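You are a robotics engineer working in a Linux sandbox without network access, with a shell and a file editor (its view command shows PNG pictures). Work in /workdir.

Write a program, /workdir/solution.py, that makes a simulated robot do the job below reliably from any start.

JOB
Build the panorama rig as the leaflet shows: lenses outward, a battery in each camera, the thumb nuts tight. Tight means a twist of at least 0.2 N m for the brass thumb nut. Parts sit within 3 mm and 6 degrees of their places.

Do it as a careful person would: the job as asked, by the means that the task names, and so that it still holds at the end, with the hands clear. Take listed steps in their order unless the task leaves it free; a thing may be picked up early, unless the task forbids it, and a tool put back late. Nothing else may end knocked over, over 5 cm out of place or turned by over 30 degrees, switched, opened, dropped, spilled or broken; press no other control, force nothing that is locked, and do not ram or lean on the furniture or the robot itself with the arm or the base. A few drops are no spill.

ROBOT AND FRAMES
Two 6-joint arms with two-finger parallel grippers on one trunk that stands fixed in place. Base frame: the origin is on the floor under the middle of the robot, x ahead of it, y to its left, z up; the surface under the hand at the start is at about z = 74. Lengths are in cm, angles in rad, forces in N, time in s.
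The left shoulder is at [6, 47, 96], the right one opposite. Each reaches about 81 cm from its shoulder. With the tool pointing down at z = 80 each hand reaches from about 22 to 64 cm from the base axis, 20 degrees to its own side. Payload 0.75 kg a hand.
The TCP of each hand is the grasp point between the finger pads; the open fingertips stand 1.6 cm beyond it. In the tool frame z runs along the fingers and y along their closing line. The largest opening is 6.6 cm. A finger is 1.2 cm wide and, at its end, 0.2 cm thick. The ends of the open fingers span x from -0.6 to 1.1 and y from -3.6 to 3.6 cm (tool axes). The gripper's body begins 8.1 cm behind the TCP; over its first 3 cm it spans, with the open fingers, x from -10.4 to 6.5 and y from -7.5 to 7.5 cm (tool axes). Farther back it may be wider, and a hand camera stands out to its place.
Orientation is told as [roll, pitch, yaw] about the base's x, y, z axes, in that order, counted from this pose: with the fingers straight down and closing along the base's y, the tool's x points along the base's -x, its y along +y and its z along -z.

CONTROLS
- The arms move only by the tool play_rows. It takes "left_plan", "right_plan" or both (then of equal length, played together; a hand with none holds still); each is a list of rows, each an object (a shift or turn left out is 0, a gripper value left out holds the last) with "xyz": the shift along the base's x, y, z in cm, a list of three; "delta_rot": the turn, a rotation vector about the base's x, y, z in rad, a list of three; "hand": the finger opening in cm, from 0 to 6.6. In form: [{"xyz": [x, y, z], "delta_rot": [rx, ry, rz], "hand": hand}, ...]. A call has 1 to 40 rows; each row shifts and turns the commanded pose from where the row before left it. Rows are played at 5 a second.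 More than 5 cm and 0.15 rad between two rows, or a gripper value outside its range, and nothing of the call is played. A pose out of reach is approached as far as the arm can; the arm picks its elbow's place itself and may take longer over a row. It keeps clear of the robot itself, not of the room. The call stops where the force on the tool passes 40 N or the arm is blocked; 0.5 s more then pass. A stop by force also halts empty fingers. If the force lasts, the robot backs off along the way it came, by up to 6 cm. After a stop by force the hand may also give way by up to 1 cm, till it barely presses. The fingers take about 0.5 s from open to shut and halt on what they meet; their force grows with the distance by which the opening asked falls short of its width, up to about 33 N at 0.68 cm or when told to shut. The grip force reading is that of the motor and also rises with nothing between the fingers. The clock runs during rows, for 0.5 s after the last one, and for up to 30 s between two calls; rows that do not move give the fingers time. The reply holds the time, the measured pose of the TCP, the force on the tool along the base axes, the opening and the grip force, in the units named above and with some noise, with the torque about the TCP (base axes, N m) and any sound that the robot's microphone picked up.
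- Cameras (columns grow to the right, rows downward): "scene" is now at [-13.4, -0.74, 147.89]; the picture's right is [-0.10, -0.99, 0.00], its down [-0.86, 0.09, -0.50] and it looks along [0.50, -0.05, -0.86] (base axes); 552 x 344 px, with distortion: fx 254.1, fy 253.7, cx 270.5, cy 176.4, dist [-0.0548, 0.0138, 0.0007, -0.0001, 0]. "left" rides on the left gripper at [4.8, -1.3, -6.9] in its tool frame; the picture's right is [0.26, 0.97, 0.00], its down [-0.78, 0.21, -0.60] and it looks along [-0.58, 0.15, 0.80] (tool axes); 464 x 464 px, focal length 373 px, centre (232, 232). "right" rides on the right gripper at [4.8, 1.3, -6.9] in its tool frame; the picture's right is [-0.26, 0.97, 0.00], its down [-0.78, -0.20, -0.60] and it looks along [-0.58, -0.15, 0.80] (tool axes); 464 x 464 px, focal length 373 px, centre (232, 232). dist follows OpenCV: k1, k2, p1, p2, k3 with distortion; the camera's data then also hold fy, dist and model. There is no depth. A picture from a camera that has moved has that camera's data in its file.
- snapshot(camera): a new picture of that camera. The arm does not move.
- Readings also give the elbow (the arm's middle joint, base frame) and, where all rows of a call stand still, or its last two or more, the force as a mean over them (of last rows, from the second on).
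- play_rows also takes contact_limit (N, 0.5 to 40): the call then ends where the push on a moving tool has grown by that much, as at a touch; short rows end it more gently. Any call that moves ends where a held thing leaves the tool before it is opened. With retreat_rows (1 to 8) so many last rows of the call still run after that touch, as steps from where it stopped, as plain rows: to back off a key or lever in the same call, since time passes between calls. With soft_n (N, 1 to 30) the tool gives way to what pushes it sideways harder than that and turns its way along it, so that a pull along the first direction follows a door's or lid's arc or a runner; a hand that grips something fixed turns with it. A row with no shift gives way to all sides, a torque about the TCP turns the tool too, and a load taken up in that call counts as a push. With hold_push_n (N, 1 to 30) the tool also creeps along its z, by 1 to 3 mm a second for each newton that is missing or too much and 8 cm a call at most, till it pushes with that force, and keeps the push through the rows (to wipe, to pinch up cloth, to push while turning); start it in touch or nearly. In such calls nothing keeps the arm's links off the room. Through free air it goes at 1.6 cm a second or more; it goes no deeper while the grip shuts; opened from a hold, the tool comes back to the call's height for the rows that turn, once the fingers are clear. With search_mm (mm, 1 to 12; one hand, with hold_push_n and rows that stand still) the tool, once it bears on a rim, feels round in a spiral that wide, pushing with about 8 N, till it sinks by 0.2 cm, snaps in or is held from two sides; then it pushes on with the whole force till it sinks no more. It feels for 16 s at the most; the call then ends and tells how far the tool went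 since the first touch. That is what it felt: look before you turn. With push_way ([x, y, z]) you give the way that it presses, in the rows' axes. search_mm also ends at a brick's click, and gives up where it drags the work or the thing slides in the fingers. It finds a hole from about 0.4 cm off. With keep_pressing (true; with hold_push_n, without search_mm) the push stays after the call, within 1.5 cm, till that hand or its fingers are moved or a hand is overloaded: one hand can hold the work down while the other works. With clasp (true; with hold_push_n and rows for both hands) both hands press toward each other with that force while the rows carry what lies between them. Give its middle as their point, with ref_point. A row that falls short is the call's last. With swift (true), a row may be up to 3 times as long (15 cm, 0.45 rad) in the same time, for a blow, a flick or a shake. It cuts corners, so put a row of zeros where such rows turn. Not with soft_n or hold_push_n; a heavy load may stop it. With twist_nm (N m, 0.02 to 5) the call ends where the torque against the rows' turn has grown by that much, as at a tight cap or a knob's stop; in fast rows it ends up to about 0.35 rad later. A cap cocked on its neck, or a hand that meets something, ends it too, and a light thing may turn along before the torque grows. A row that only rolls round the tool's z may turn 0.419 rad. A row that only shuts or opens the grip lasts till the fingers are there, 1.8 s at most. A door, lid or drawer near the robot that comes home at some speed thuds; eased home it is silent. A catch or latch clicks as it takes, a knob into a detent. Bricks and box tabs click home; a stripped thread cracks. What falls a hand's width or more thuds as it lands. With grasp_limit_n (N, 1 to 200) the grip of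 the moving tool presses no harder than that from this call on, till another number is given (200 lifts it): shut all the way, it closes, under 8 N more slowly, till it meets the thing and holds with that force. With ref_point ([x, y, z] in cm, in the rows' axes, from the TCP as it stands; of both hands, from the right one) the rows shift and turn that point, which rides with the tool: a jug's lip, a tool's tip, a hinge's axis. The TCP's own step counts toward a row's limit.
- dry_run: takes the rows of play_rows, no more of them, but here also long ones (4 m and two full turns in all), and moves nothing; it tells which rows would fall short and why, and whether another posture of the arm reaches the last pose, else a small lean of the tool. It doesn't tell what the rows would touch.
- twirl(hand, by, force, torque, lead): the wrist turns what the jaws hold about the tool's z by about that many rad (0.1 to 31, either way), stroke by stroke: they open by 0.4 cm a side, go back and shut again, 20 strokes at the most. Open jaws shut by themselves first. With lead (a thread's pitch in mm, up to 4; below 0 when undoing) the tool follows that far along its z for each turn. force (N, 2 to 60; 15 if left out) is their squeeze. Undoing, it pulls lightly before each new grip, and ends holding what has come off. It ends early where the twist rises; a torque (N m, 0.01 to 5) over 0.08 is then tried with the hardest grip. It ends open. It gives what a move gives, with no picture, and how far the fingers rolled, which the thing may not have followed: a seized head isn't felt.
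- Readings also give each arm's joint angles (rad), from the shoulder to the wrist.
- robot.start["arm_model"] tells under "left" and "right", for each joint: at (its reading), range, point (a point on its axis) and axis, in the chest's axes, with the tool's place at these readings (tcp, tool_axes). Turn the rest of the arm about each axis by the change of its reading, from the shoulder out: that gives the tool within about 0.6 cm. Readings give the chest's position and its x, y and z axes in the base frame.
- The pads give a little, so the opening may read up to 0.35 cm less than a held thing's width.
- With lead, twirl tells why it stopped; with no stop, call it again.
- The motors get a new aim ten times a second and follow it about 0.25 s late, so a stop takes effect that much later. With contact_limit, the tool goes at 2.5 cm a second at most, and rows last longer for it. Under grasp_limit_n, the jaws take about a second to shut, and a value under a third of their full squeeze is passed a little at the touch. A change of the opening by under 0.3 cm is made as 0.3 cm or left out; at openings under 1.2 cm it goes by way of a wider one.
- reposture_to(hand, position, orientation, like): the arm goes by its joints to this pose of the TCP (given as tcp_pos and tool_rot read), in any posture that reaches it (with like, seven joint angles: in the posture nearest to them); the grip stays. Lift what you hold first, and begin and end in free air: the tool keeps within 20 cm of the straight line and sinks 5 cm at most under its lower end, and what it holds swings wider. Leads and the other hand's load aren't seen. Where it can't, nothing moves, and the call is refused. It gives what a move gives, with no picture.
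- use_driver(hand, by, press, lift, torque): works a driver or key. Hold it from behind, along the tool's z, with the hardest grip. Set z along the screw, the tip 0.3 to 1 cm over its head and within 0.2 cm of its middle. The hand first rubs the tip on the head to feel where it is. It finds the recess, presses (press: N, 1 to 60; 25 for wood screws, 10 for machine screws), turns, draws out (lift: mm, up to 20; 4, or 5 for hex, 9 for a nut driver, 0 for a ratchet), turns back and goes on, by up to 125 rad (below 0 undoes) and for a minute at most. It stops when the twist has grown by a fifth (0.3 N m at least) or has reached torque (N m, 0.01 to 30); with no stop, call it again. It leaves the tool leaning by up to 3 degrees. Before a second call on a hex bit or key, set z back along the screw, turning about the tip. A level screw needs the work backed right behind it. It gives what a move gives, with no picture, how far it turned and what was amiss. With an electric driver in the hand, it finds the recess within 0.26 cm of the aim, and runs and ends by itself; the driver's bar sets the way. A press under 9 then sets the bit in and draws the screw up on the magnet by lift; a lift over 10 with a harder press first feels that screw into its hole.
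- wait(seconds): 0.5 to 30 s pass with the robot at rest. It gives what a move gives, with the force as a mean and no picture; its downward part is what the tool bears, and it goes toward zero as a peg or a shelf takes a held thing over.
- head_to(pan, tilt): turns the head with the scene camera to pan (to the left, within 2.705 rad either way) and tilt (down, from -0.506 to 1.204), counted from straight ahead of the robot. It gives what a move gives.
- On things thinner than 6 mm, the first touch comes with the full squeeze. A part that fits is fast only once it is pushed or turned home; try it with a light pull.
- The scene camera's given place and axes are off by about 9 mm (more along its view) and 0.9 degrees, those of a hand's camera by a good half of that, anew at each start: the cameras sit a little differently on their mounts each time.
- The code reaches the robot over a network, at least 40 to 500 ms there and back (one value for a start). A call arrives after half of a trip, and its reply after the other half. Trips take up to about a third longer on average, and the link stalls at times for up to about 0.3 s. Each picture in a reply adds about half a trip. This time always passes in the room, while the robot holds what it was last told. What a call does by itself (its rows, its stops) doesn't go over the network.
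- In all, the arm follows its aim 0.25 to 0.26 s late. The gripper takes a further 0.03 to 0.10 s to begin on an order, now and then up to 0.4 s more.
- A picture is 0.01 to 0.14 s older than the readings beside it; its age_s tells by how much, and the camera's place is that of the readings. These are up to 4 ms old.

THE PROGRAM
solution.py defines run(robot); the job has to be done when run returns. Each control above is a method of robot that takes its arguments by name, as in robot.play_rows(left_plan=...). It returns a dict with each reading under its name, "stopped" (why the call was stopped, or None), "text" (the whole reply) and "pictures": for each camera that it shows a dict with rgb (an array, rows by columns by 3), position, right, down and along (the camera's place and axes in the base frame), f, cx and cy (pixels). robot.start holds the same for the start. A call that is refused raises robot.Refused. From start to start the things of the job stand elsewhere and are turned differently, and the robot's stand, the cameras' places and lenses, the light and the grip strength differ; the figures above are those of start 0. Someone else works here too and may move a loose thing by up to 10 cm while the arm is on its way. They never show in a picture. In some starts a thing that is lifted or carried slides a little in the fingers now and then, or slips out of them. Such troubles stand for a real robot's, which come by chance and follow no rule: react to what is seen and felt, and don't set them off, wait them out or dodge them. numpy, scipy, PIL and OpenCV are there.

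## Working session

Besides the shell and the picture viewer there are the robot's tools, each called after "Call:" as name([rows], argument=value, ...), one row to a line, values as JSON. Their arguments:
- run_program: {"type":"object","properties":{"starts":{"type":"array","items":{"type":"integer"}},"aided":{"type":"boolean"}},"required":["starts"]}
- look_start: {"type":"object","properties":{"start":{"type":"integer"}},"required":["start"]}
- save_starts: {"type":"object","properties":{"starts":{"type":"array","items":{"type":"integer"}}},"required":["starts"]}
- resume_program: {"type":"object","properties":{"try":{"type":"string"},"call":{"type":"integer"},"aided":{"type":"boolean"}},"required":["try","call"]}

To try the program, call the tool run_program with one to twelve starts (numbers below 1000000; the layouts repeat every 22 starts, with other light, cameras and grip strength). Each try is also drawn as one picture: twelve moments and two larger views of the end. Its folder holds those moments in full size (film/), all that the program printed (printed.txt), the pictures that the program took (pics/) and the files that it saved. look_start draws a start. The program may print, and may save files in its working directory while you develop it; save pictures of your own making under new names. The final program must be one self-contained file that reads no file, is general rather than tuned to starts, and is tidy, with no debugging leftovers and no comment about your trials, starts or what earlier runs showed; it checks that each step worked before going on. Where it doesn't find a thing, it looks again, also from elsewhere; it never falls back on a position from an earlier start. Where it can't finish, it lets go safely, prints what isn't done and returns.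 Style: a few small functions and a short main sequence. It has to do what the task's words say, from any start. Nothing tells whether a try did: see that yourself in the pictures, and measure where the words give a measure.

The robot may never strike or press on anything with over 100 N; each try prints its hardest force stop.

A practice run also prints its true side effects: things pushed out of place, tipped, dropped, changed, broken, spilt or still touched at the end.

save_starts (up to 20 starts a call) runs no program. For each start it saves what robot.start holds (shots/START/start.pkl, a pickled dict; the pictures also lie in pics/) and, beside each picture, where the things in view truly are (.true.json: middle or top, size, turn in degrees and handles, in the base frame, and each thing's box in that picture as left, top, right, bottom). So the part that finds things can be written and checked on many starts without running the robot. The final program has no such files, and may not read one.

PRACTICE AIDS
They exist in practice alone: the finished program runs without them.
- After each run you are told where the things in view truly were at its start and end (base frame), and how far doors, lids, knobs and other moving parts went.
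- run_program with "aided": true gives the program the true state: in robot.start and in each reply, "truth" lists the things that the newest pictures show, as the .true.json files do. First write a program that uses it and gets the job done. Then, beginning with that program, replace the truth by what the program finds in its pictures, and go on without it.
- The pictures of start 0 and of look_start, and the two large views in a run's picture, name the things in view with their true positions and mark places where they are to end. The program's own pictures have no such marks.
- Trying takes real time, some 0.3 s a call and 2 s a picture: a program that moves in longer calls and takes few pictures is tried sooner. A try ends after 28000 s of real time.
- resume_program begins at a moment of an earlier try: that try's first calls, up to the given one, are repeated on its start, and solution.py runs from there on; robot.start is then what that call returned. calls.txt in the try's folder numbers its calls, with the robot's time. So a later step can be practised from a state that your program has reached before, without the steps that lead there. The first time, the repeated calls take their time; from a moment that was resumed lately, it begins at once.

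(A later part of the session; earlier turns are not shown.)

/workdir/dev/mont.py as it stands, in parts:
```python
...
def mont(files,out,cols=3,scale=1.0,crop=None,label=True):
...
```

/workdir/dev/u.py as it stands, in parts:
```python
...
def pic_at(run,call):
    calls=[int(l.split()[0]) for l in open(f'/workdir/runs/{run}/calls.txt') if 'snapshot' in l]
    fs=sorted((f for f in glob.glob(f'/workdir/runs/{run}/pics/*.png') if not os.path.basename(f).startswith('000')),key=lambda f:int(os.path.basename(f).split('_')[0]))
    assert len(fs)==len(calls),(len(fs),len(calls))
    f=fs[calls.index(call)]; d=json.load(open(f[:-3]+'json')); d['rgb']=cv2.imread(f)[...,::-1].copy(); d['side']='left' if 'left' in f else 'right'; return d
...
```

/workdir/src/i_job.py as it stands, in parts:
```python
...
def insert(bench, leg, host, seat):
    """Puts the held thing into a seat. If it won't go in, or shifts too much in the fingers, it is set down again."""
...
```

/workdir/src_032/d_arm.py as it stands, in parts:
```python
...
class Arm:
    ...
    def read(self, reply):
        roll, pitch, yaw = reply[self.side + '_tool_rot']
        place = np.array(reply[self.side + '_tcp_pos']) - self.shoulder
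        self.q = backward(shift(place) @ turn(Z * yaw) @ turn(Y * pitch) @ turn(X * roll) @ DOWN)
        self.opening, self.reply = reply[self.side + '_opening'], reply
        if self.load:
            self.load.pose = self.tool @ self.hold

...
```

```bash
cd /workdir; cat src/g_plan.py src/b_edges.py; cat dev/tail0.py dev/build.py dev/u.py dev/ed.py
```

```text
# ---------------------------------------------------------------- planning

PAD = np.array([0.35, 0, 0.6])
GAP, RELEASE = 1.4, 0.9  # how much wider than a thing the fingers open to take it and to let it go
LOOK = 7.0  # from how far back the hand looks at it
MARGINS, MARGIN_COSTS = (0.3, 0.6, 1.0, 2.0), (np.inf, 2.0, 0.7, 0.2, 0.0)


class Relief:
    """The heights of the mat and the things on the table, grown by each of the margins."""

    def __init__(self, mat, things):
        self.floor = np.where(inside(mat.pose, -MAT_HALF - 0.3, MAT_HALF + 0.3), MAT_TOP, TABLE)
        self.tops = np.float32(np.where(inside(mat.pose, (-99, -99), (99, WALL_Y)), 99, PLATFORM_TOP * (PLACES[..., 0] < PLATFORM_X)))
        boxes = np.vstack([apply(thing.pose, thing.shape.corners) for thing in things])
        for box in boxes[np.argsort(boxes[..., 2].max(1))]:
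            hull = cv2.convexHull(np.int32((box[:, 1::-1] - CORNER[::-1]) / CELL * 8))
            cv2.fillConvexPoly(self.tops, hull, float(box[:, 2].max()), shift=3)
        discs = [np.uint8(np.hypot(*np.mgrid[-8:9, -8:9]) * CELL <= margin) for margin in MARGINS]
        self.maps = np.stack([np.maximum(self.floor + 0.12, cv2.dilate(self.tops, disc) + margin / 2)
                              for disc, margin in zip(discs, MARGINS)], -1).astype(np.float32)

    def depths(self, poses, points):
        """For each pose and margin, how deep the points that it carries dip into the relief."""
        world = np.float32(poses[:, :3, :3]) @ np.float32(points.T) + np.float32(poses[:, :3, 3:])
        i, j = (np.clip((world[:, k] - CORNER[k]) / CELL + 0.5, 0, CELLS[k] - 1).astype(int) for k in range(2))
        return (self.maps[i, j] - world[:, 2, :, None]).max(1)

    def room(self):
        """The map of the distances to the nearest thing."""
        return cv2.distanceTransform(np.uint8(self.tops == 0), cv2.DIST_L2, 5) * CELL


# The tool's pose on a thing, the width that the shut fingers hold, the span that the open ones must clear, and a cost.
Grip = namedtuple('Grip', 'pose width span cost')


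def pinches(point, axis, width, backs=(0,), cost=0.0):
    """Grips from all round a closing axis, with the pads at a point or so far back from it."""
    grips = []
    for angle, y, back in itertools.product(np.arange(24) * PI / 12, (axis, -axis), backs):
        z, T = np.cos(angle) * np.roll(axis, 1) + np.sin(angle) * np.roll(axis, 2), shift(point)
        T[:3, :3] = np.transpose([cross(y, z), y, z])
        grips.append(Grip(T @ shift(-PAD - Z * back), width, width, cost + 0.4 * back))
    return grips


def repeated(grips, twins):
    return [grip._replace(pose=twin @ grip.pose) for twin in twins for grip in grips]


GRIPS = {
    BASE: repeated([Grip(pocket @ shift(Z * 2.12) @ turn(X * s * lean) @ turn(Z * s * PI / 2) @ DOWN @ shift(-PAD),
                         3.18, 3.18, lean) for pocket, s in zip(POCKETS, (1, -1)) for lean in (0.25, 0.35, 0.45, 0.51)],
                   spins(3)),
    CAMERA: pinches((0.3, 0.4, 1.55), X, 3.1) + pinches(0 * Z, Y, 4.6, (0, 0.5)) + pinches(1.8 * Z, Y, 4.6),
    BATTERY: (pinches(1.05 * Z, X, 1.1) + pinches(0 * Z, X, 1.1, cost=0.1)
              + pinches(0 * Z, Y, 3.2, (0, 0.65, 0.9)) + pinches(0 * Z, Z, 3.4, (0, 0.65, 0.9))),
    TUBE: repeated(pinches(2.8 * Z, X, 1.4) + pinches(1.6 * Z, X, 1.4, (0.5, 0.8)), spins(8, PI)),
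    PLATE: repeated(pinches(2.0 * Z, X, 2.8), spins(12, PI)),
    NUT: repeated(pinches(0 * Z, X, 2.6, (0.15, 0.65)), spins(8, PI)),
}
# Closing axis, width, and the values of x, y and z to which the fingertips may come.
FACES = {
    CAMERA: [(X, 3.1, ([0.3], [-0.2, 0.4, 1], [0.95, 1.55, 2.15])),
             (Y, 4.6, ([-0.4, 0, 0.4], [0], [-2.3, -1.2, 0, 1.2, 2.3]))],
    BATTERY: [(X, 1.1, ([0], [-1, 0, 1], [-1.1, 0, 1.1])), (Y, 3.2, ([-0.15, 0, 0.15], [0], [-1, 0, 1])),
              (Z, 3.4, ([-0.15, 0, 0.15], [-0.9, 0, 0.9], [0]))],
}


def rough_grips(thing):
    """More grips for a thing that is hard to reach: near its edges, and askew about the vertical."""
    grips, up = [], thing.pose[2, :3]
    for axis, width, lattice in FACES.get(thing.shape, []):
        for point in np.array([*itertools.product(*lattice)]):
            pinched = [g for g in pinches(point, axis, width, (0.8,)) if up @ g.pose[:3, 2] < -0.3 and abs(up @ axis) < 0.5]
            for grip, skew in itertools.product(pinched, (0, -0.2, 0.2, -0.4, 0.4)):
                pose = shift(point) @ turn(up * skew) @ shift(-point) @ grip.pose
                x, y, z = apply(inv(pose), thing.shape.points).T
                y = y[(z < 1.8) & (np.abs(x - 0.37) < 1.3 - 0.33 * z)]
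                grips.append(Grip(pose @ shift(Y * (y.max() + y.min()) / 2), width, np.ceil(np.ptp(y) * 4) / 4,
                                  1 + 0.4 * norm(point) + 5 * abs(skew)))
    return [grip for grip in grips if grip.span < WIDE - 0.8]


def grip_costs(arm, grips, poses, relief, upright=1.0, gap=GAP):
    """For each pose of a thing and each grip, the cost of having the open hand there; infinite where it cannot be."""
    holds, _, spans, extras = (np.array(column) for column in zip(*grips))
    tools = np.reshape(poses, (len(poses), 1, 4, 4)) @ holds
    leans = np.arccos(np.clip(-tools[..., 2, 2], -1, 1))
    costs, able = np.full(leans.shape, np.inf), leans < 1.25
    able[able] = arm.reaches(tools[able], 0.02) & arm.reaches(tools[able] @ shift(-Z * LOOK), -0.05)
    for span in np.unique(spans):
        pairs = np.argwhere(able & (spans == span))
        points = np.vstack([hand_points(min(span + gap, WIDE)), HAND_BODY[::5] - Z * LOOK])
        for k in range(0, len(pairs), 400):
            some = tuple(pairs[k:k + 400].T)
            clear = (relief.depths(tools[some], points) < 0).sum(1)
            costs[some] = 1 + np.take(MARGIN_COSTS, clear) + ~arm.reaches(tools[some], 0.1)
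    return costs + upright * leans * (0.5 + leans) + extras


def pick_costs(arms, grips, thing, relief):
    """The costs, for each arm and grip, of taking a thing where it lies; grips like those that failed cost more."""
    holds = np.array([grip.pose for grip in grips])
    failures = sum(np.abs(holds - failed.pose).sum((1, 2)) < 1.5 for failed in thing.failed_grips)
    return np.vstack([grip_costs(arm, grips, [thing.pose], relief) for arm in arms]) + 2.5 * failures


Leg = namedtuple('Leg', 'thing arm grip pose goal')


def route(arms, grips, starts, stops, goals, relief, fitter=None):
    """The first leg of the cheapest way for one of some things to one of the goals, with regrasps at the stops.

    `starts` pairs each thing with its pick costs. Only the `fitter`, if given, may end the way, and it should not
    lean there. The leg's goal is that goal's number, or None if it ends at a stop.
    """
    def at_goals(arm):
        costs = grip_costs(arm, grips, goals, relief, 12.0 if fitter else 1.0, RELEASE)
        return costs + (0 if fitter in (None, arm) else np.inf)

    poses, first = [*goals, *stops], len(goals)
    costs = np.array([np.vstack([at_goals(arm), grip_costs(arm, grips, stops, relief)]) for arm in arms])
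    to_go = np.r_[np.zeros(first), np.full(len(stops), np.inf)]
    for _ in range(4):
        onward = (costs + to_go[:, None]).min(1, keepdims=True)
        to_go[first:] = 2 + (costs + onward).min((0, 2))[first:]
    totals = np.array([picks[:, None] for _, picks in starts]) + costs + to_go[:, None]
    start, arm, place, grip = cheapest(totals)
    log('route',starts[0][0].shape.name,totals.min((1,2,3))) #DEV
    if np.isinf(totals.min()):
        return None
    return Leg(starts[start][0], arms[arm], grips[grip], poses[place], place if place < first else None)


def resting(shape, spots, attitudes, relief):
    """Poses in which a thing stands free at the spots."""
    poses = np.array([shift(spot - Z * apply(attitude, shape.points)[:, 2].min()) @ spin @ attitude
                      for spot in spots for attitude in attitudes for spin in spins(12)]).reshape(-1, 4, 4)
    return list(poses[relief.depths(shift(Z * 0.2) @ poses, shape.points)[:, 2] < 0])

# ---------------------------------------------------------------- edge models
# An edge sample is a row: point, tangent, two normals, rounding radius, and whether its sign is known.
# Seen along a ray, its dark side is m = tangent x ray; it shows where m has no part against either normal.

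def samples(*columns):
    count = len(columns[0])
    return np.hstack([np.broadcast_to(c, (count, 3)) for c in columns[:4]]
                     + [np.full((count, 1), float(c)) for c in columns[4:]])


def along(a, b, gap, least=1):
    a, b = np.array(a, float), np.array(b, float)
    count = max(least, round(norm(b - a) / gap))
    return a + (np.arange(count)[:, None] + 0.5) / count * (b - a)


def outline(points, tangent, n1, n2, radius=0.0, signed=1):
    """Where two faces meet, seen against what lies behind."""
    return np.vstack([samples(points, s * tangent, n1, n2, radius, signed) for s in (1, -1)])


def mark(points, face, dark, signed=1):
    """A border drawn on a face, with the dark side towards `dark`. It doesn't show at a grazing angle."""
    return samples(points, cross(dark, face), dark + 0.28 * face, dark - 0.28 * face, 0, signed)


def box_edges(centre, half, radius=0.0, gap=0.5, signed=1):
    rows, core = [], np.array(half) - radius
    for k, s1, s2 in itertools.product(range(3), (1, -1), (1, -1)):
        t, n1, n2 = np.roll(np.eye(3), -k, 0) * [[1], [s1], [s2]]
        middle = centre + (n1 + n2) * core
        rows.append(outline(along(middle - t * core, middle + t * core, gap, 6), t, n1, n2, radius, signed))
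    return np.vstack(rows)


def patch(centre, face, half, bright=1, gap=0.5):
    """A rectangle on a face; `half` is 0 along the face's normal."""
    rows, (u, v) = [], np.eye(3)[np.abs(face) < 0.5]
    for out, t in ((u, v), (-u, v), (v, u), (-v, u)):
        middle = centre + out * half
        rows.append(mark(along(middle - t * half, middle + t * half, gap), face, bright * out))
    return np.vstack(rows)


def spokes(count, axis=Z):
    angles = (np.arange(count)[:, None] + 0.5) * 2 * PI / count
    return np.cos(angles) * np.roll(axis, 1) + np.sin(angles) * np.roll(axis, 2)


def disc(centre, face, radius, count, bright=1):
    out = spokes(count, np.abs(face))
    return mark(centre + radius * out, face, bright * out)


def rod(a, b, radius, gap=0.6, signed=1):
    return outline(along(a, b, gap), unit(np.subtract(b, a)), 0, 0, radius, signed)


def drum(centre, radius, half, count, fillet=0.0, signed=1, bore=False):
    """The outline of an upright cylinder, or of a hole."""
    out, s = spokes(count), -1 if bore else 1
    return np.vstack([outline(centre + (radius - fillet) * out + up * (half - fillet), cross(Z, out), s * out, up,
                              fillet, signed) for up in (Z, -Z)])


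def placed(T, edges):
    edges = edges.copy()
    edges[:, :12] = (edges[:, :12].reshape(-1, 3) @ T[:3, :3].T).reshape(-1, 12)
    edges[:, :3] += T[:3, 3]
    return edges


def around(count, edges):
    return np.vstack([placed(turn(Z * 2 * PI * k / count), edges) for k in range(count)])



import pickle,time,io
np.set_printoptions(precision=2,suppress=True,linewidth=200)
_out=open('log.txt','w')
def log(*a): print('[%d]'%Counted.n,*a,file=_out,flush=True)
_recf=open('replies.pkl','wb')
def _rec(x): pickle.dump(x,_recf); _recf.flush()
class Counted:
    n=0
    def __init__(s,r): s.r=r; s.start=r.start; s.Refused=r.Refused
    def __getattr__(s,k):
        f=getattr(s.r,k)
        def g(**kw):
            Counted.n+=1
            try: r=f(**kw)
            except s.Refused as e: log('REFUSED',k,e); _rec((k,kw,'Refused')); raise
            _rec((k,kw,{a:({c:{x:y for x,y in p.items() if x!='rgb'} for c,p in b.items()} if a=='pictures' else b) for a,b in r.items()})); return r
        return g
def dump(bench,name):
    class P(pickle.Pickler):
        def persistent_id(s,o):
            if isinstance(o,Shape): return o.name.upper()
            if isinstance(o,Counted): return 'robot'
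            if isinstance(o,type) and o in(Bench,Arm,Thing,View,Grip,Leg): return o.__name__
            if isinstance(o,dict) and 'text' in o and 'pictures' in o: return ('d',{k:v for k,v in o.items() if k!='pictures'})
    for v in getattr(bench,'views',[]): v.colour=v.mixed=None
    P(open(name,'wb'),2).dump((Counted.n,bench))
def undump(name,robot):
    class U(pickle.Unpickler):
        def persistent_load(s,k): return robot if k=='robot' else k[1] if isinstance(k,tuple) else globals()[k]
    Counted.n,b=U(open(name,'rb')).load(); return b
import os
def show(view,items,others):
    os.makedirs('ov',exist_ok=True); im=cv2.resize(view.rgb[...,::-1],None,fx=2,fy=2,interpolation=cv2.INTER_CUBIC)
    for shape,pose in items:
        _,_,u,_,_=showing(view,shape,pose,screens(view,pose[:3,3],shape.size,others))
        for p in u: cv2.circle(im,tuple((((p+.5)*2-.5)*8).round().astype(int)),10,(0,0,255),-1,cv2.LINE_AA,3)
    k=len([f for f in os.listdir('ov') if f.startswith('%04d'%Counted.n)]); cv2.imwrite('ov/%04d_%d%s.jpg'%(Counted.n,k,items[0][0].name),im,[1,80])
def mark_state(b): dump(b,'s%d.pkl'%Counted.n); log('=== STATE',Counted.n,b.right.reply['time'])
def peek(b,thing,word='nut'):
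    if 'truth' not in b.right.robot.start: return ''
    T=b.right.robot.snapshot(camera='right').get('truth',[])
    n=[t for t in T if word in t['name'] and norm(np.subtract(t['centre'],thing.at)[:2])<3]
    return [(t['centre'],t['yaw']) for t in n],[t['yaw'] for t in T if t['name'] in('rig base','blue top plate')]
import sys,glob
def source(): return ''.join(open(f).read() for f in sorted(glob.glob('/workdir/src/*.py')))
if __name__=='__main__':
    s=source()+''.join(open(f).read() for f in sys.argv[1:])
    compile(s,'solution.py','exec'); open('/workdir/solution.py','w').write(s); print(len(s.splitlines()),'lines')
# offline helpers on dumped states
import sys; sys.path.insert(0,'/workdir/dev')
import build,pickle,time,json,os,glob
os.chdir('/tmp'); exec(build.source()); exec(open('/workdir/dev/tail0.py').read()); os.chdir('/workdir'); log=print
from mont import mont
cv2.setNumThreads(1)
def sv(s):
    f=sorted(glob.glob(f'/workdir/runs/*_start{s}/survey.pkl'))[-1]; return undump(f,None)
def draw(v,things,sc=1):
    im=cv2.resize(v.rgb[...,::-1],None,fx=sc,fy=sc)
    for t in things:
        _,_,u,_,_=showing(v,t.shape,t.pose,screens(v,t.at,t.shape.size,[o for o in things if o is not t and o.shape is not MAT]))
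        for p in u: cv2.circle(im,tuple((((p+.5)*sc-.5)*8).round().astype(int)),6,(0,0,255),-1,cv2.LINE_AA,3)
    return im
def tic(m,t=[time.process_time()]): print('  [%s %.1fs]'%(m,time.process_time()-t[0])); t[0]=time.process_time()
def truth(s): return json.load(open(f'/workdir/shots/{s}/pics/000_scene.true.json'))['things']
def onplane(v,px,z):
    r=v.pose[:3,:3]@np.r_[np.array(px)-v.centre,v.f]; return v.eye+r*(z-v.eye[2])/r[2]
def pic_at(run,call):
    calls=[int(l.split()[0]) for l in open(f'/workdir/runs/{run}/calls.txt') if 'snapshot' in l]
    fs=sorted((f for f in glob.glob(f'/workdir/runs/{run}/pics/*.png') if not os.path.basename(f).startswith('000')),key=lambda f:int(os.path.basename(f).split('_')[0]))
    assert len(fs)==len(calls),(len(fs),len(calls))
    f=fs[calls.index(call)]; d=json.load(open(f[:-3]+'json')); d['rgb']=cv2.imread(f)[...,::-1].copy(); d['side']='left' if 'left' in f else 'right'; return d
GIVEN={}
def view_at(b,run,call,opening):
    d=pic_at(run,call); a=getattr(b,d['side'])
    C=np.eye(4); C[:3]=np.c_[d['right'],d['down'],d['along'],d['position']]; U,_,V=np.linalg.svd(C[:3,:3]); C[:3,:3]=U@V
    j=json.load(open(f'/workdir/runs/{run}/pics/000_{a.side}.json')) if os.path.exists(f'/workdir/runs/{run}/pics/000_{a.side}.json') else None
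    s=int(run.split('start')[1]); st=pickle.load(open(f'/workdir/shots/{s}/start.pkl','rb')); j=st['pictures'][a.side]
    C0=np.eye(4); C0[:3]=np.c_[j['right'],j['down'],j['along'],j['position']]; U,_,V=np.linalg.svd(C0[:3,:3]); C0[:3,:3]=U@V
    r,p,y=st[a.side+'_tool_rot']; T0=shift(st[a.side+'_tcp_pos'])@turn(Z*y)@turn(Y*p)@turn(X*r)@DOWN
    a.q=backward(shift(-a.shoulder)@C@inv(inv(T0)@C0)); a.opening=opening
    return View(a,d)
def legof(b,shape):
    j=JOINTS[shape]; seats=[(h,s@t) for h,s in free_seats(b,shape) for t in j.twins]; goals=[shift(Z*j.short)@h.pose@s for h,s in seats]
    things=b.all(shape); relief=b.relief(*things[:len(things)==1])
    starts=[(t,pick_costs(b.arms,GRIPS[shape],t,b.relief(t))) for t in things]
    stops=resting(shape,b.spots(shape,3),STABLE[shape],b.relief())
    return route(b.arms,GRIPS[shape],starts,stops,goals,relief,b.right),goals,relief,starts,stops
def replies(run):
    out=[]; f=open(f'/workdir/runs/{run}/replies.pkl','rb')
    while True:
        try: out.append(pickle.load(f))
        except EOFError: return out
class Replay:
    """Plays a recorded try's replies back from call n+1 on."""
    class Refused(Exception): pass
    def __init__(s,run,n=0): s.run,s.n,s.R=run,n,replies(run); s.start={}
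    def __getattr__(s,k):
        def g(**kw):
            name,args,r=s.R[s.n]; s.n+=1; Counted.n=s.n
            assert name==k,('diverged',s.n,name,k)
            if r=='Refused': raise s.Refused()
            if k=='snapshot': r={'pictures':{kw['camera']:dict(r['pictures'][kw['camera']],rgb=pic_at(s.run,s.n)['rgb'])}}
            return r
        return g
def sub(f,a,b,n=1):
    f='/workdir/src/'+f if '/' not in f else f
    s=open(f).read(); assert s.count(a)>=1,(f,a); open(f,'w').write(s.replace(a,b) if n==0 else s.replace(a,b,n))
def between(f,a,b,new):
    f='/workdir/src/'+f if '/' not in f else f
    s=open(f).read(); i=s.index(a); j=s.index(b,i+1) if b else len(s); open(f,'w').write(s[:i]+new+s[j:])
```

```bash
cd /workdir; grep -n "" runs/032_start40/log.txt | awk -F'[][]' '$2>=215 && $2<=470' | cut -c1-220 | grep -v "^[0-9]*:\[[0-9]*\]     \(camera\|battery\|nut\|tube\|plate\) " | head -120; ls runs/032_start40/ov | sed -n 1,60p | tr '\n' ' '
```

```text
83:[217]   refit camera 0.84 85 [ 0.   -0.03 -0.01] [-0.08  0.06 -0.41]
84:[220]   shut camera right [ 0.1  -0.17  0.07] 3.04 (3.1, 3.1, 0.0) lean 0
85:[224]   hold camera 0.76 83 [ 0.02  0.03 -0.07] [-1.02 -0.26 -1.02] 3.04
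86:[224]   refit base 0.87 83 [ 0.02  0.02 -0.03] [ 0.    0.   -0.04]
87:[228]     ready mm [-0.96  0.09  3.06] rot [-0.09  0.16 -0.28] F [-1.9, -1.9, -5.6] 
88:[229]     peck mm [ 1.44  0.63 -1.55] rot [ 0.05 -0.08  0.19] F [-1.1, -0.2, 13.4] 
89:[233]   hold camera 0.78 83 [ 0.    0.01 -0.01] [-0.03 -0.2   0.03] 3.04
90:[233]   refit base 0.86 72 [ 0.03 -0.01 -0.  ] [-0.   -0.    0.09]
91:[235]     ready mm [ 0.82 -0.13  4.9 ] rot [ 0.04  0.12 -0.23] F [-14.6, -5.2, 0.7] 
92:[236]     peck mm [ 0.7   0.4  -1.79] rot [-0.02  0.02  0.19] F [0.4, 0.4, 10.0] 
93:[237]     search mm [ 0.92  2.21 -9.82] rot [ 1.17 -2.41  3.21] F [18.1, 11.0, 6.0] 
94:[238]     down mm [ 0.92  2.01 -9.92] rot [ 1.17 -2.41  3.21] F [15.0, 8.4, 9.4] 
95:[241]   seated camera 0.15 57 [ 0.03 -0.01  0.14] [ 0.02 -0.09 -1.14]
96:[242] ADRIFT right [ 1.77 -0.97 -7.22  0.31 -0.08  1.7 ]
97:[253]   seated camera 0.21 433 [-0.05 -0.19 -0.08] [-2.16 -0.24 -1.84]
98:[253]   refit camera 0.15 57 [ 0.03 -0.01  0.14] [ 0.02 -0.09 -1.14]
99:[253] LOST camera [ 54.76 -26.65  79.14]
100:[253] search {'camera': 1} [array([ 54.76, -26.65,  79.14])]
103:[265] search {'camera': 1} [array([ 42.16, -34.64,  75.84]), array([ 25.64, -12.71,  77.61])]
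105:[276] search {'camera': 1} [array([ 25.21, -24.82,  76.29])]
106:[287] search {'camera': 1} []
107:[321] search {'camera': 1} []
108:[354] search {'camera': 1} []
109:[354] NOT SEATED
110:[354] === STATE 354 869.2
111:[354] route camera [12.44  6.01  6.01]
112:[354] leg camera [45.61 29.88 78.09] left -> [30.75  0.5  78.1 ] None
113:[358]   refit camera 0.83 107 [0.02 0.04 0.09] [-0.1   0.05  0.21]
114:[361]   shut camera left [ 0.02 -0.14 -0.11] 4.52 (4.6, 4.6, 0.0) lean 0
115:[366]   hold camera 0.63 133 [ 0.01 -0.01 -0.03] [-0.08 -0.45  0.33] 4.52
116:[368]   down [ 0.08 -0.13  0.06]
117:[371]   refit camera 0.79 103 [-0.02 -0.04  0.04] [-0.03  0.05 -0.29]
118:[371] === STATE 371 869.2
119:[371] route camera [12.78  2.01  6.01]
120:[371] leg camera [30.81  0.33 78.14] right -> [ 54.76 -26.65  79.14] 2
121:[375]   refit camera 0.82 85 [ 0.    0.01 -0.02] [ 0.07  0.23 -0.04]
122:[378]   shut camera right [-0.03 -0.02  0.02] 3.04 (3.1, 3.1, 0.0) lean 0
123:[382]   hold camera 0.69 88 [ 0.15  0.1  -0.27] [1.12 0.04 0.21] 3.07
124:[382]   refit base 0.44 75 [-0.23 -0.24  0.04] [ 0.   -0.   -0.13]
125:[383] ADRIFT right [-0.55  6.45  4.91 -0.69 -2.01 -0.32]
126:[384] STOP right stopped in row 3 (right hand): the force on the tool passed its limit at 40 N (the readings are from after the stop); the commanded pose is now the measured one [] [-3.1, -1.2, 2.8] [ 55.31 -26.57  8
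127:[384]     ready mm [ 8.15  5.78 20.17] rot [ 1.09 -2.07  0.09] F [-3.1, -1.2, 2.8] and): the force on the tool passed its limit at 40 N (the readings are from after the
128:[385]     peck mm [10.01  5.79 19.6 ] rot [ 1.06 -2.47  0.03] F [-0.9, 0.6, 32.2] 
129:[385] LOST camera [ 55.39 -26.39  82.19]
130:[385] search {'camera': 2} [array([ 55.39, -26.39,  82.19])]
135:[397] search {'camera': 1} [array([ 42.1 , -17.42,  75.29]), array([ 48.88, -51.27,  77.47]), array([ 25.12, -20.64,  76.05])]
138:[409] search {'camera': 1} [array([ 45.4 , -36.47,  76.63]), array([23.5 , -8.03, 77.23])]
140:[421] search {'camera': 1} [array([ 25.82, -25.48,  78.5 ])]
141:[454] search {'camera': 1} []
0113_0plate.jpg 0121_0plate.jpg 0126_0plate.jpg 0128_0base.jpg 0136_0base.jpg 0141_0base.jpg 0145_0camera.jpg 0157_0camera.jpg 0157_1base.jpg 0164_0camera.jpg 0164_1base.jpg 0171_0camera.jpg 0176_0camera.jpg 0187_0camera.jpg 0187_1base.jpg 0198_0camera.jpg 0201_0camera.jpg 0209_0camera.jpg 0214_0camera.jpg 0217_0camera.jpg 0224_0camera.jpg 0224_1base.jpg 0233_0camera.jpg 0233_1base.jpg 0241_0camera.jpg 0253_0camera.jpg 0253_1camera.jpg 0358_0camera.jpg 0366_0camera.jpg 0371_0camera.jpg 0375_0camera.jpg 0382_0camera.jpg 0382_1base.jpg 0491_0camera.jpg 0501_0camera.jpg 0506_0camera.jpg 0509_0camera.jpg 0517_0camera.jpg 0517_1base.jpg 0637_0camera.jpg 0647_0camera.jpg 0652_0camera.jpg 0655_0camera.jpg 0663_0camera.jpg 0668_0camera.jpg 0671_0camera.jpg 0679_0camera.jpg 0679_1base.jpg 0778_0camera.jpg 0780_0camera.jpg 0787_0camera.jpg 0816_0camera.jpg 0824_0camera.jpg 0824_1base.jpg 0830_0camera.jpg 0833_0camera.jpg 0843_0camera.jpg 0848_0camera.jpg 0851_0camera.jpg 0860_0camera.jpg 
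```

```bash
cd /workdir; cat dev/mont.py; python3 - <<'E'
import sys; sys.path.insert(0,'dev')
import cv2,numpy as np
d='runs/032_start40/ov/'
ims=[cv2.resize(cv2.imread(d+f),(600,600)) for f in ['0233_0camera.jpg','0233_1base.jpg','0241_0camera.jpg','0253_0camera.jpg','0382_1base.jpg','0517_1base.jpg']]
cv2.imwrite('/tmp/m.jpg',np.vstack([np.hstack(ims[:3]),np.hstack(ims[3:])]))
E
```

```text
import sys,cv2,numpy as np
def mont(files,out,cols=3,scale=1.0,crop=None,label=True):
    ims=[]
    for f in files:
        im=cv2.imread(f) if isinstance(f,str) else f
        if crop: im=im[crop[1]:crop[3],crop[0]:crop[2]]
        im=cv2.resize(im,None,fx=scale,fy=scale,interpolation=cv2.INTER_CUBIC)
        if label and isinstance(f,str): cv2.putText(im,f[-28:],(3,14),0,0.45,(0,255,255),1)
        ims.append(im)
    h=max(i.shape[0] for i in ims); w=max(i.shape[1] for i in ims)
    rows=(len(ims)+cols-1)//cols
    M=np.zeros((rows*h,cols*w,3),np.uint8)
    for k,i in enumerate(ims): M[k//cols*h:k//cols*h+i.shape[0],k%cols*w:k%cols*w+i.shape[1]]=i
    cv2.imwrite(out,M)
if __name__=='__main__':
    mont(sys.argv[4:],sys.argv[1],int(sys.argv[2]),float(sys.argv[3]))
```

View /tmp/m.jpg

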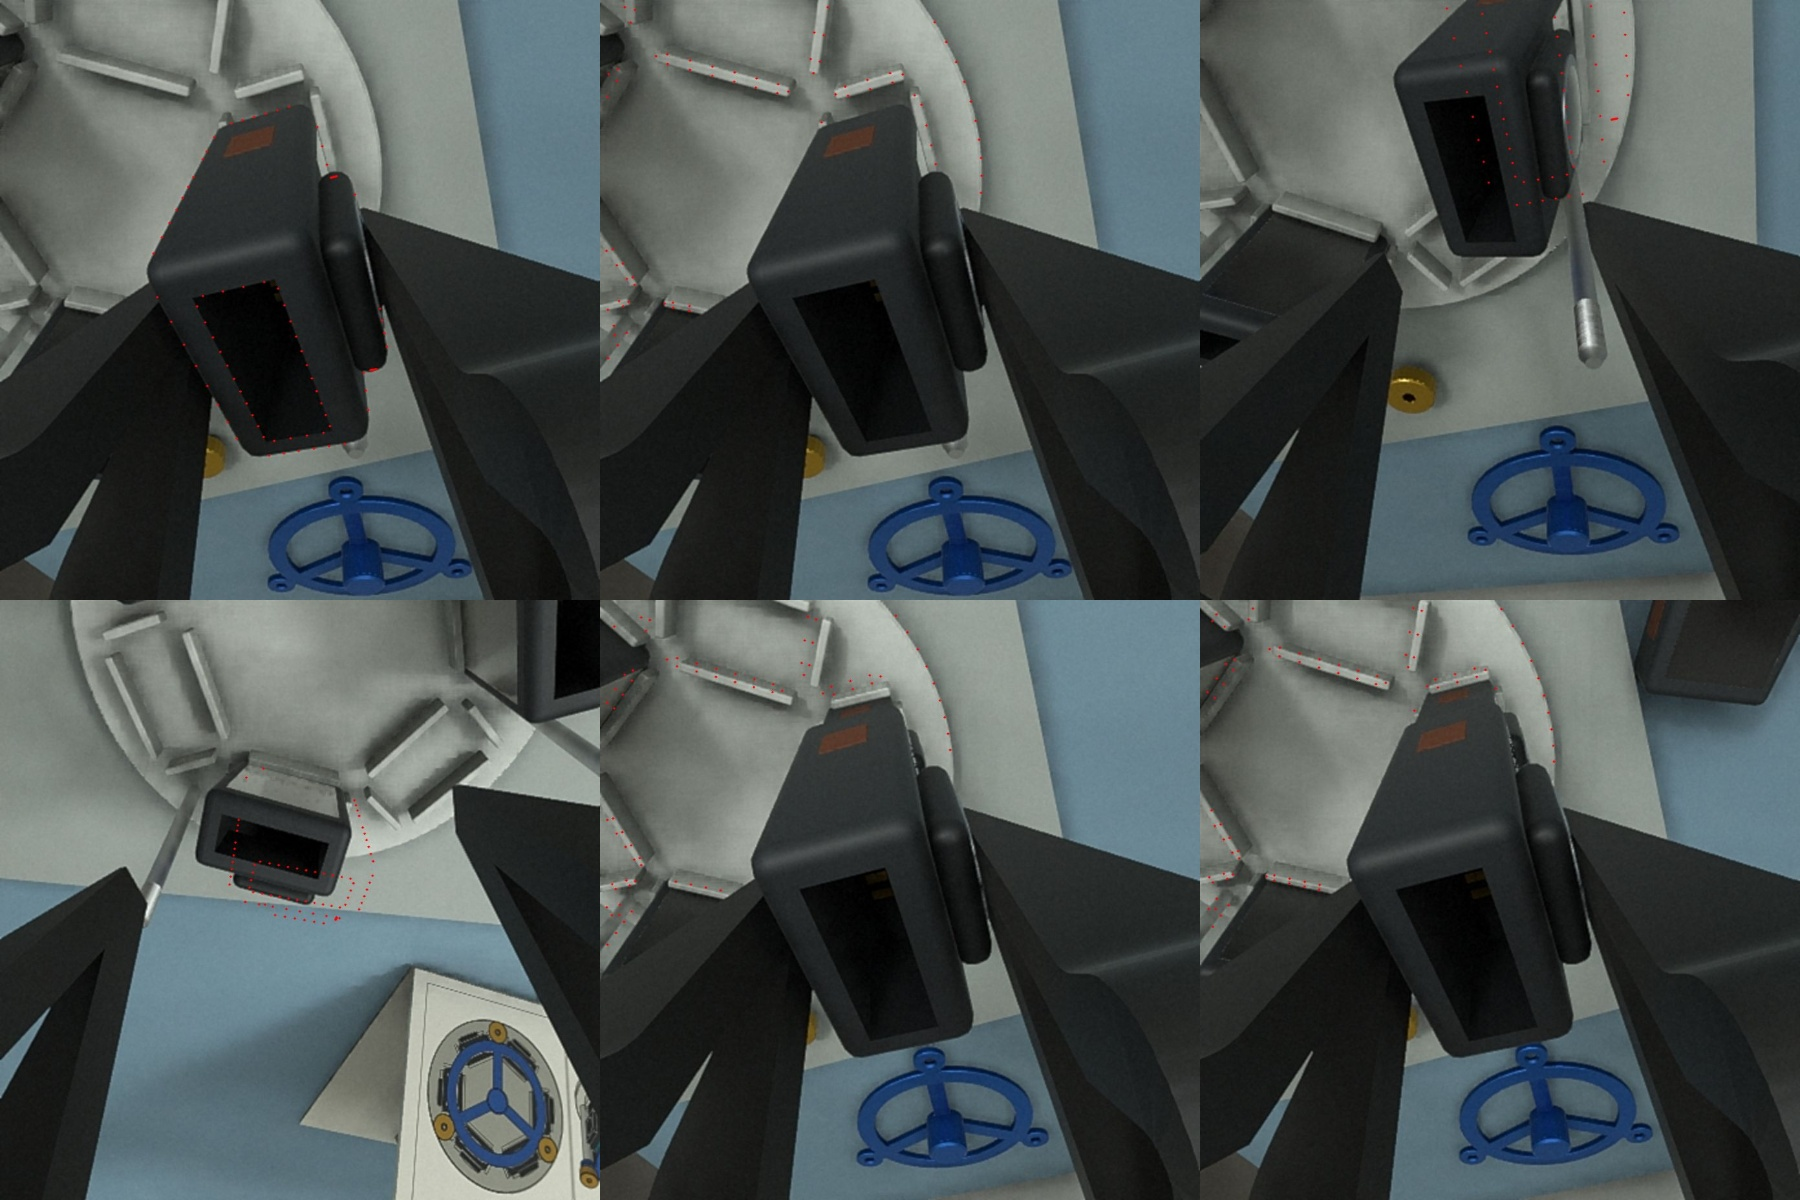

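```bash
cd /workdir; for s in "27 225 300" "38 215 300" "35 380 450"; do set -- $s; echo "== $1"; awk -F'[][]' -v a=$2 -v b=$3 '$2>=a && $2<=b' runs/032_start$1/log.txt | cut -c1-170; grep snapshot runs/032_start$1/calls.txt | awk -v a=$2 -v b=$3 '$1>=a && $1<=b {printf "%s ",$1}'; echo; done
```

```text
== 27
[229]   hold camera 0.65 96 [0.02 0.   0.17] [-0.13  1.46 -0.01] 3.01
[231]   down [-0.   -0.01  0.12]
[234]   refit camera 0.77 98 [-0.01 -0.04  0.06] [ 0.1  -0.37 -0.02]
[234] === STATE 234 552.0
[234] route camera [6.4  6.23 6.4  2.01]
[234] leg camera [34.48  1.19 78.16] right -> [ 46.25 -32.77  79.15] 3
[237]   refit camera 0.85 85 [-0.04 -0.01  0.06] [-0.17  0.3   0.12]
[240]   shut camera right [0.06 0.02 0.06] 3.01 (3.1, 3.1, 0.0) lean 0
[244]   hold camera 0.77 82 [-0.03  0.02  0.46] [-0.11 -2.1   0.24] 3.01
[244]   refit base 0.78 34 [ 0.01  0.02 -0.01] [-0.    0.    0.01]
[249]     ready mm [-0.06  0.63  4.11] rot [0.1  0.07 0.  ] F [-9.2, -2.5, 0.4] 
[250]     peck mm [ 2.07  0.41 -1.17] rot [-0.01 -0.36  0.1 ] F [-0.2, -0.4, 17.6] 
[253] STOP right stopped in row 9 (right hand): the held thing left the tool; the commanded pose is now the measured one [] [3.0, 1.7, -0.1] [ 47.34 -33.23  89.01]
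[254] LOST camera [ 46.99 -32.52  86.48]
[254] search {'camera': 1} [array([ 46.99, -32.52,  86.48])]
[266]     camera [ 48.15 -15.99  75.52] 0.54 6 89
[266] search {'camera': 1} [array([ 48.15, -15.99,  75.52])]
[278]     camera [56.4  16.48 76.05] 0.64 9 90
[278] search {'camera': 1} [array([56.4 , 16.48, 76.05])]
[290]     camera [67.28 34.64 75.25] 0.3 16 90
[290]     camera [ 29.22 -24.56  75.91] 0.38 55 91
[290] search {'camera': 1} [array([ 29.22, -24.56,  75.91]), array([67.28, 34.64, 75.25])]
229 234 237 244 258 260 262 264 266 269 271 273 276 278 282 284 286 288 290 294 296 298 300 
== 38
[215]   seated camera 0.86 77 [-0.1  -0.11  0.02] [-0.45  0.46  0.04]
[215] === STATE 215 515.6
[215] route camera [6.19 6.01 6.41 9.08  inf]
[215] leg camera [49.73 33.7  78.08] left -> [36.25  0.25 78.1 ] None
[218]   refit camera 0.79 86 [-0.    0.03  0.06] [-0.22 -0.04  0.02]
[222]   shut camera left [-0.11 -0.18 -0.01] 3.02 (3.1, 3.1, 0.0) lean 0
[226]   hold camera 0.69 94 [-0.    0.03 -0.06] [-1.09  0.16  0.03] 3.02
[228]   down [ 0.26 -0.12  0.08]
[231]   refit camera 0.80 86 [-0.01 -0.01  0.02] [ 0.07  0.18 -0.01]
[231] === STATE 231 521.0
[231] route camera [6.28 2.01 6.41 9.08  inf]
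[231] leg camera [36.5   0.11 78.12] right -> [ 47.09 -37.83  79.23] 0
[234]   refit camera 0.86 85 [0.02 0.04 0.05] [-0.1  -0.21  0.27]
[237]   shut camera right [0.08 0.11 0.14] 3.02 (3.1, 3.1, 0.0) lean 0
[241]   hold camera 0.78 76 [0.09 0.01 2.11] [-0.12 -1.26  0.34] 3.02
[241]   refit base 0.82 51 [-0.02 -0.03 -0.03] [-0.    0.    0.03]
[247]     ready mm [ 1.76 -0.15  4.75] rot [ 0.14 -0.37  0.04] F [5.3, 0.3, -4.1] 
[248]     peck mm [5.97 0.96 0.42] rot [ 0.28 -1.05  0.  ] F [-3.1, -0.6, 18.9] 
[249] STOP right stopped in row 15 (right hand): the held thing left the tool; the commanded pose is now the measured one [] [4.2, 0.2, 2.0] [ 47.88 -38.43  94.48]
[250] LOST camera [ 47.48 -37.65  90.37]
[250] search {'camera': 1} [array([ 47.48, -37.65,  90.37])]
[264]     camera [ 29.1  -31.5   76.41] 0.45 67 85
[264]     camera [ 33.59 -24.05  76.56] 0.4 49 83
[264] search {'camera': 1} [array([ 29.1 , -31.5 ,  76.41]), array([ 33.59, -24.05,  76.56])]
[275]     camera [ 47.09 -37.89  75.8 ] 0.35 190 91
[275] search {'camera': 1} []
215 218 226 231 234 241 254 256 259 262 264 267 269 271 273 275 279 281 283 285 287 289 291 293 295 297 299 
== 35
[381]   seated camera 0.82 76 [-0.04  0.11  0.1 ] [ 0.76  0.07 -0.29]
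[381] === STATE 381 921.3
[381] route camera [6.61 6.6 ]
[381] leg camera [63.19 23.59 78.18] left -> [38.25 -1.25 78.1 ] None
[384]   refit camera 0.77 81 [ 0.04  0.03 -0.06] [-0.18 -1.29  0.1 ]
[388]   shut camera left [0.04 0.22 0.06] 3.04 (3.1, 3.1, 0.0) lean 15
[391]   hold camera 0.76 80 [-0.03  0.   -0.09] [-0.3  -0.18  0.39] 3.04
[393]   down [-0.2   0.17  0.01]
[396]   refit camera 0.77 81 [-0.02  0.   -0.05] [ 0.49  0.16 -0.11]
[396] === STATE 396 927.2
[396] route camera [7.28 2.21]
[396] leg camera [38.03 -1.08 78.05] right -> [ 49.03 -25.81  79.13] 1
[399]   refit camera 0.84 82 [ 0.01 -0.03  0.09] [-0.57 -0.12  0.  ]
[402]   shut camera right [-0.01 -0.07 -0.12] 3.0 (3.1, 3.1, 0.0) lean 0
[405] LOST camera [ 48.86 -25.63  82.98]
[405] search {'camera': 1, 'battery': 1} [array([ 48.86, -25.63,  82.98])]
[415]     camera [ 28.92 -18.22  75.81] 0.32 29 90
[415]     camera [ 45.81 -41.81  75.85] 0.36 16 90
[415] search {'camera': 1, 'battery': 1} [array([ 45.81, -41.81,  75.85]), array([ 28.92, -18.22,  75.81])]
[427]     camera [ 27.78 -34.22  76.2 ] 0.4 62 80
[427] search {'camera': 1, 'battery': 1} [array([ 27.78, -34.22,  76.2 ])]
[438] search {'camera': 1, 'battery': 1} []
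381 384 391 396 399 407 409 411 413 415 419 421 423 425 427 430 432 434 436 438 442 444 446 448 
```

```bash
cd /workdir; cat > dev/t1.py <<'E'
exec(open('/workdir/dev/u.py').read())
ims=[]
for run,calls in (('032_start27',[258,260,262,264,266]),('032_start38',[254,256,259,262,264]),('032_start35',[407,409,411,413,415])):
    ims+=[pic_at(run,c)['rgb'][...,::-1] for c in calls]
mont(ims,'/tmp/m.jpg',5,0.8)
E
python3 dev/t1.py; grep -n "battery" runs/032_start35/log.txt | head -40 | cut -c1-160
```

```text
11:[87]     battery [34.04 31.16 76.53] 0.5 379 0
12:[87]     battery [63.69 41.67 76.04] 0.43 333 23
13:[87]     battery [45.78 20.96 76.47] 0.57 528 1
14:[87]     battery [49.89 38.07 76.5 ] 0.56 361 2
15:[87]     battery [30.06  1.41 74.61] 0.71 430 92
16:[87]     battery [30.93 10.06 74.57] 0.65 561 92
20:[87] search {'camera': 3, 'battery': 2} [array([65.09, 33.94, 78.11]), array([63.16, 23.58, 78.13]), array([65.09, 33.94, 78.11])]
24:[98]     battery [63.52 41.61 76.29] 0.45 406 15
25:[98]     battery [34.04 31.16 76.53] 0.5 379 0
26:[98] search {'camera': 1, 'battery': 2} [array([56.49, 42.4 , 77.79]), array([34.04, 31.16, 76.53]), array([63.52, 41.61, 76.29])]
28:[109]     battery [63.56 41.61 76.23] 0.48 399 17
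29:[109]     battery [34.03 31.13 76.56] 0.51 441 0
30:[109] search {'battery': 2} [array([34.03, 31.13, 76.56]), array([63.56, 41.61, 76.23])]
31:[120]     battery [34.08 31.14 76.61] 0.58 526 1
32:[120]     battery [63.56 41.61 76.23] 0.48 399 17
33:[120] search {'battery': 1} [array([63.56, 41.61, 76.23])]
34:[153]     battery [63.56 41.61 76.23] 0.48 399 17
35:[153] search {'battery': 1} [array([63.56, 41.61, 76.23])]
36:[163]     battery [63.57 41.6  76.26] 0.46 445 17
37:[163] search {'battery': 1} []
38:[198]     battery [63.57 41.6  76.26] 0.46 445 17
39:[198] search {'battery': 1} []
153:[405] search {'camera': 1, 'battery': 1} [array([ 48.86, -25.63,  82.98])]
156:[415] search {'camera': 1, 'battery': 1} [array([ 45.81, -41.81,  75.85]), array([ 28.92, -18.22,  75.81])]
158:[427] search {'camera': 1, 'battery': 1} [array([ 27.78, -34.22,  76.2 ])]
159:[438] search {'camera': 1, 'battery': 1} []
160:[473] search {'camera': 1, 'battery': 1} []
161:[506]     battery [63.49 41.57 76.17] 0.53 392 17
162:[506] search {'camera': 1, 'battery': 1} [array([63.49, 41.57, 76.17])]
163:[516]     battery [63.54 41.57 76.31] 0.54 458 17
278:[864] route battery [15.29 15.29  8.01  8.02  8.21  8.23]
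279:[864] leg battery [45.78 20.96 76.47] left -> [38.25 -1.25 76.5 ] None
280:[867]   refit battery 0.70 42 [-0.07  0.07 -0.06] [ 1.99  2.   -1.68]
281:[871]   shut battery left [-0.03 -0.1  -0.2 ] 0.99 (1.1, 1.1, 0.0) lean 4
282:[876]   hold battery 0.63 41 [-0.05  0.02 -0.04] [0.25 0.43 0.01] 0.99
284:[881]   refit battery 0.71 44 [ 0.11 -0.46 -0.04] [-0.9  -3.8  -0.27]
286:[881] route battery [17.09 17.49  4.05  8.02  8.21  8.23]
287:[881] leg battery [38.66 -2.03 76.46] right -> [ 49.07 -25.81  82.67] 8
288:[884]   refit battery 0.89 48 [-0.08  0.02 -0.02] [ 0.67  3.49 -0.8 ]
289:[887]   shut battery right [0.09 0.13 0.02] 0.99 (1.1, 1.1, 0.0) lean 0
```

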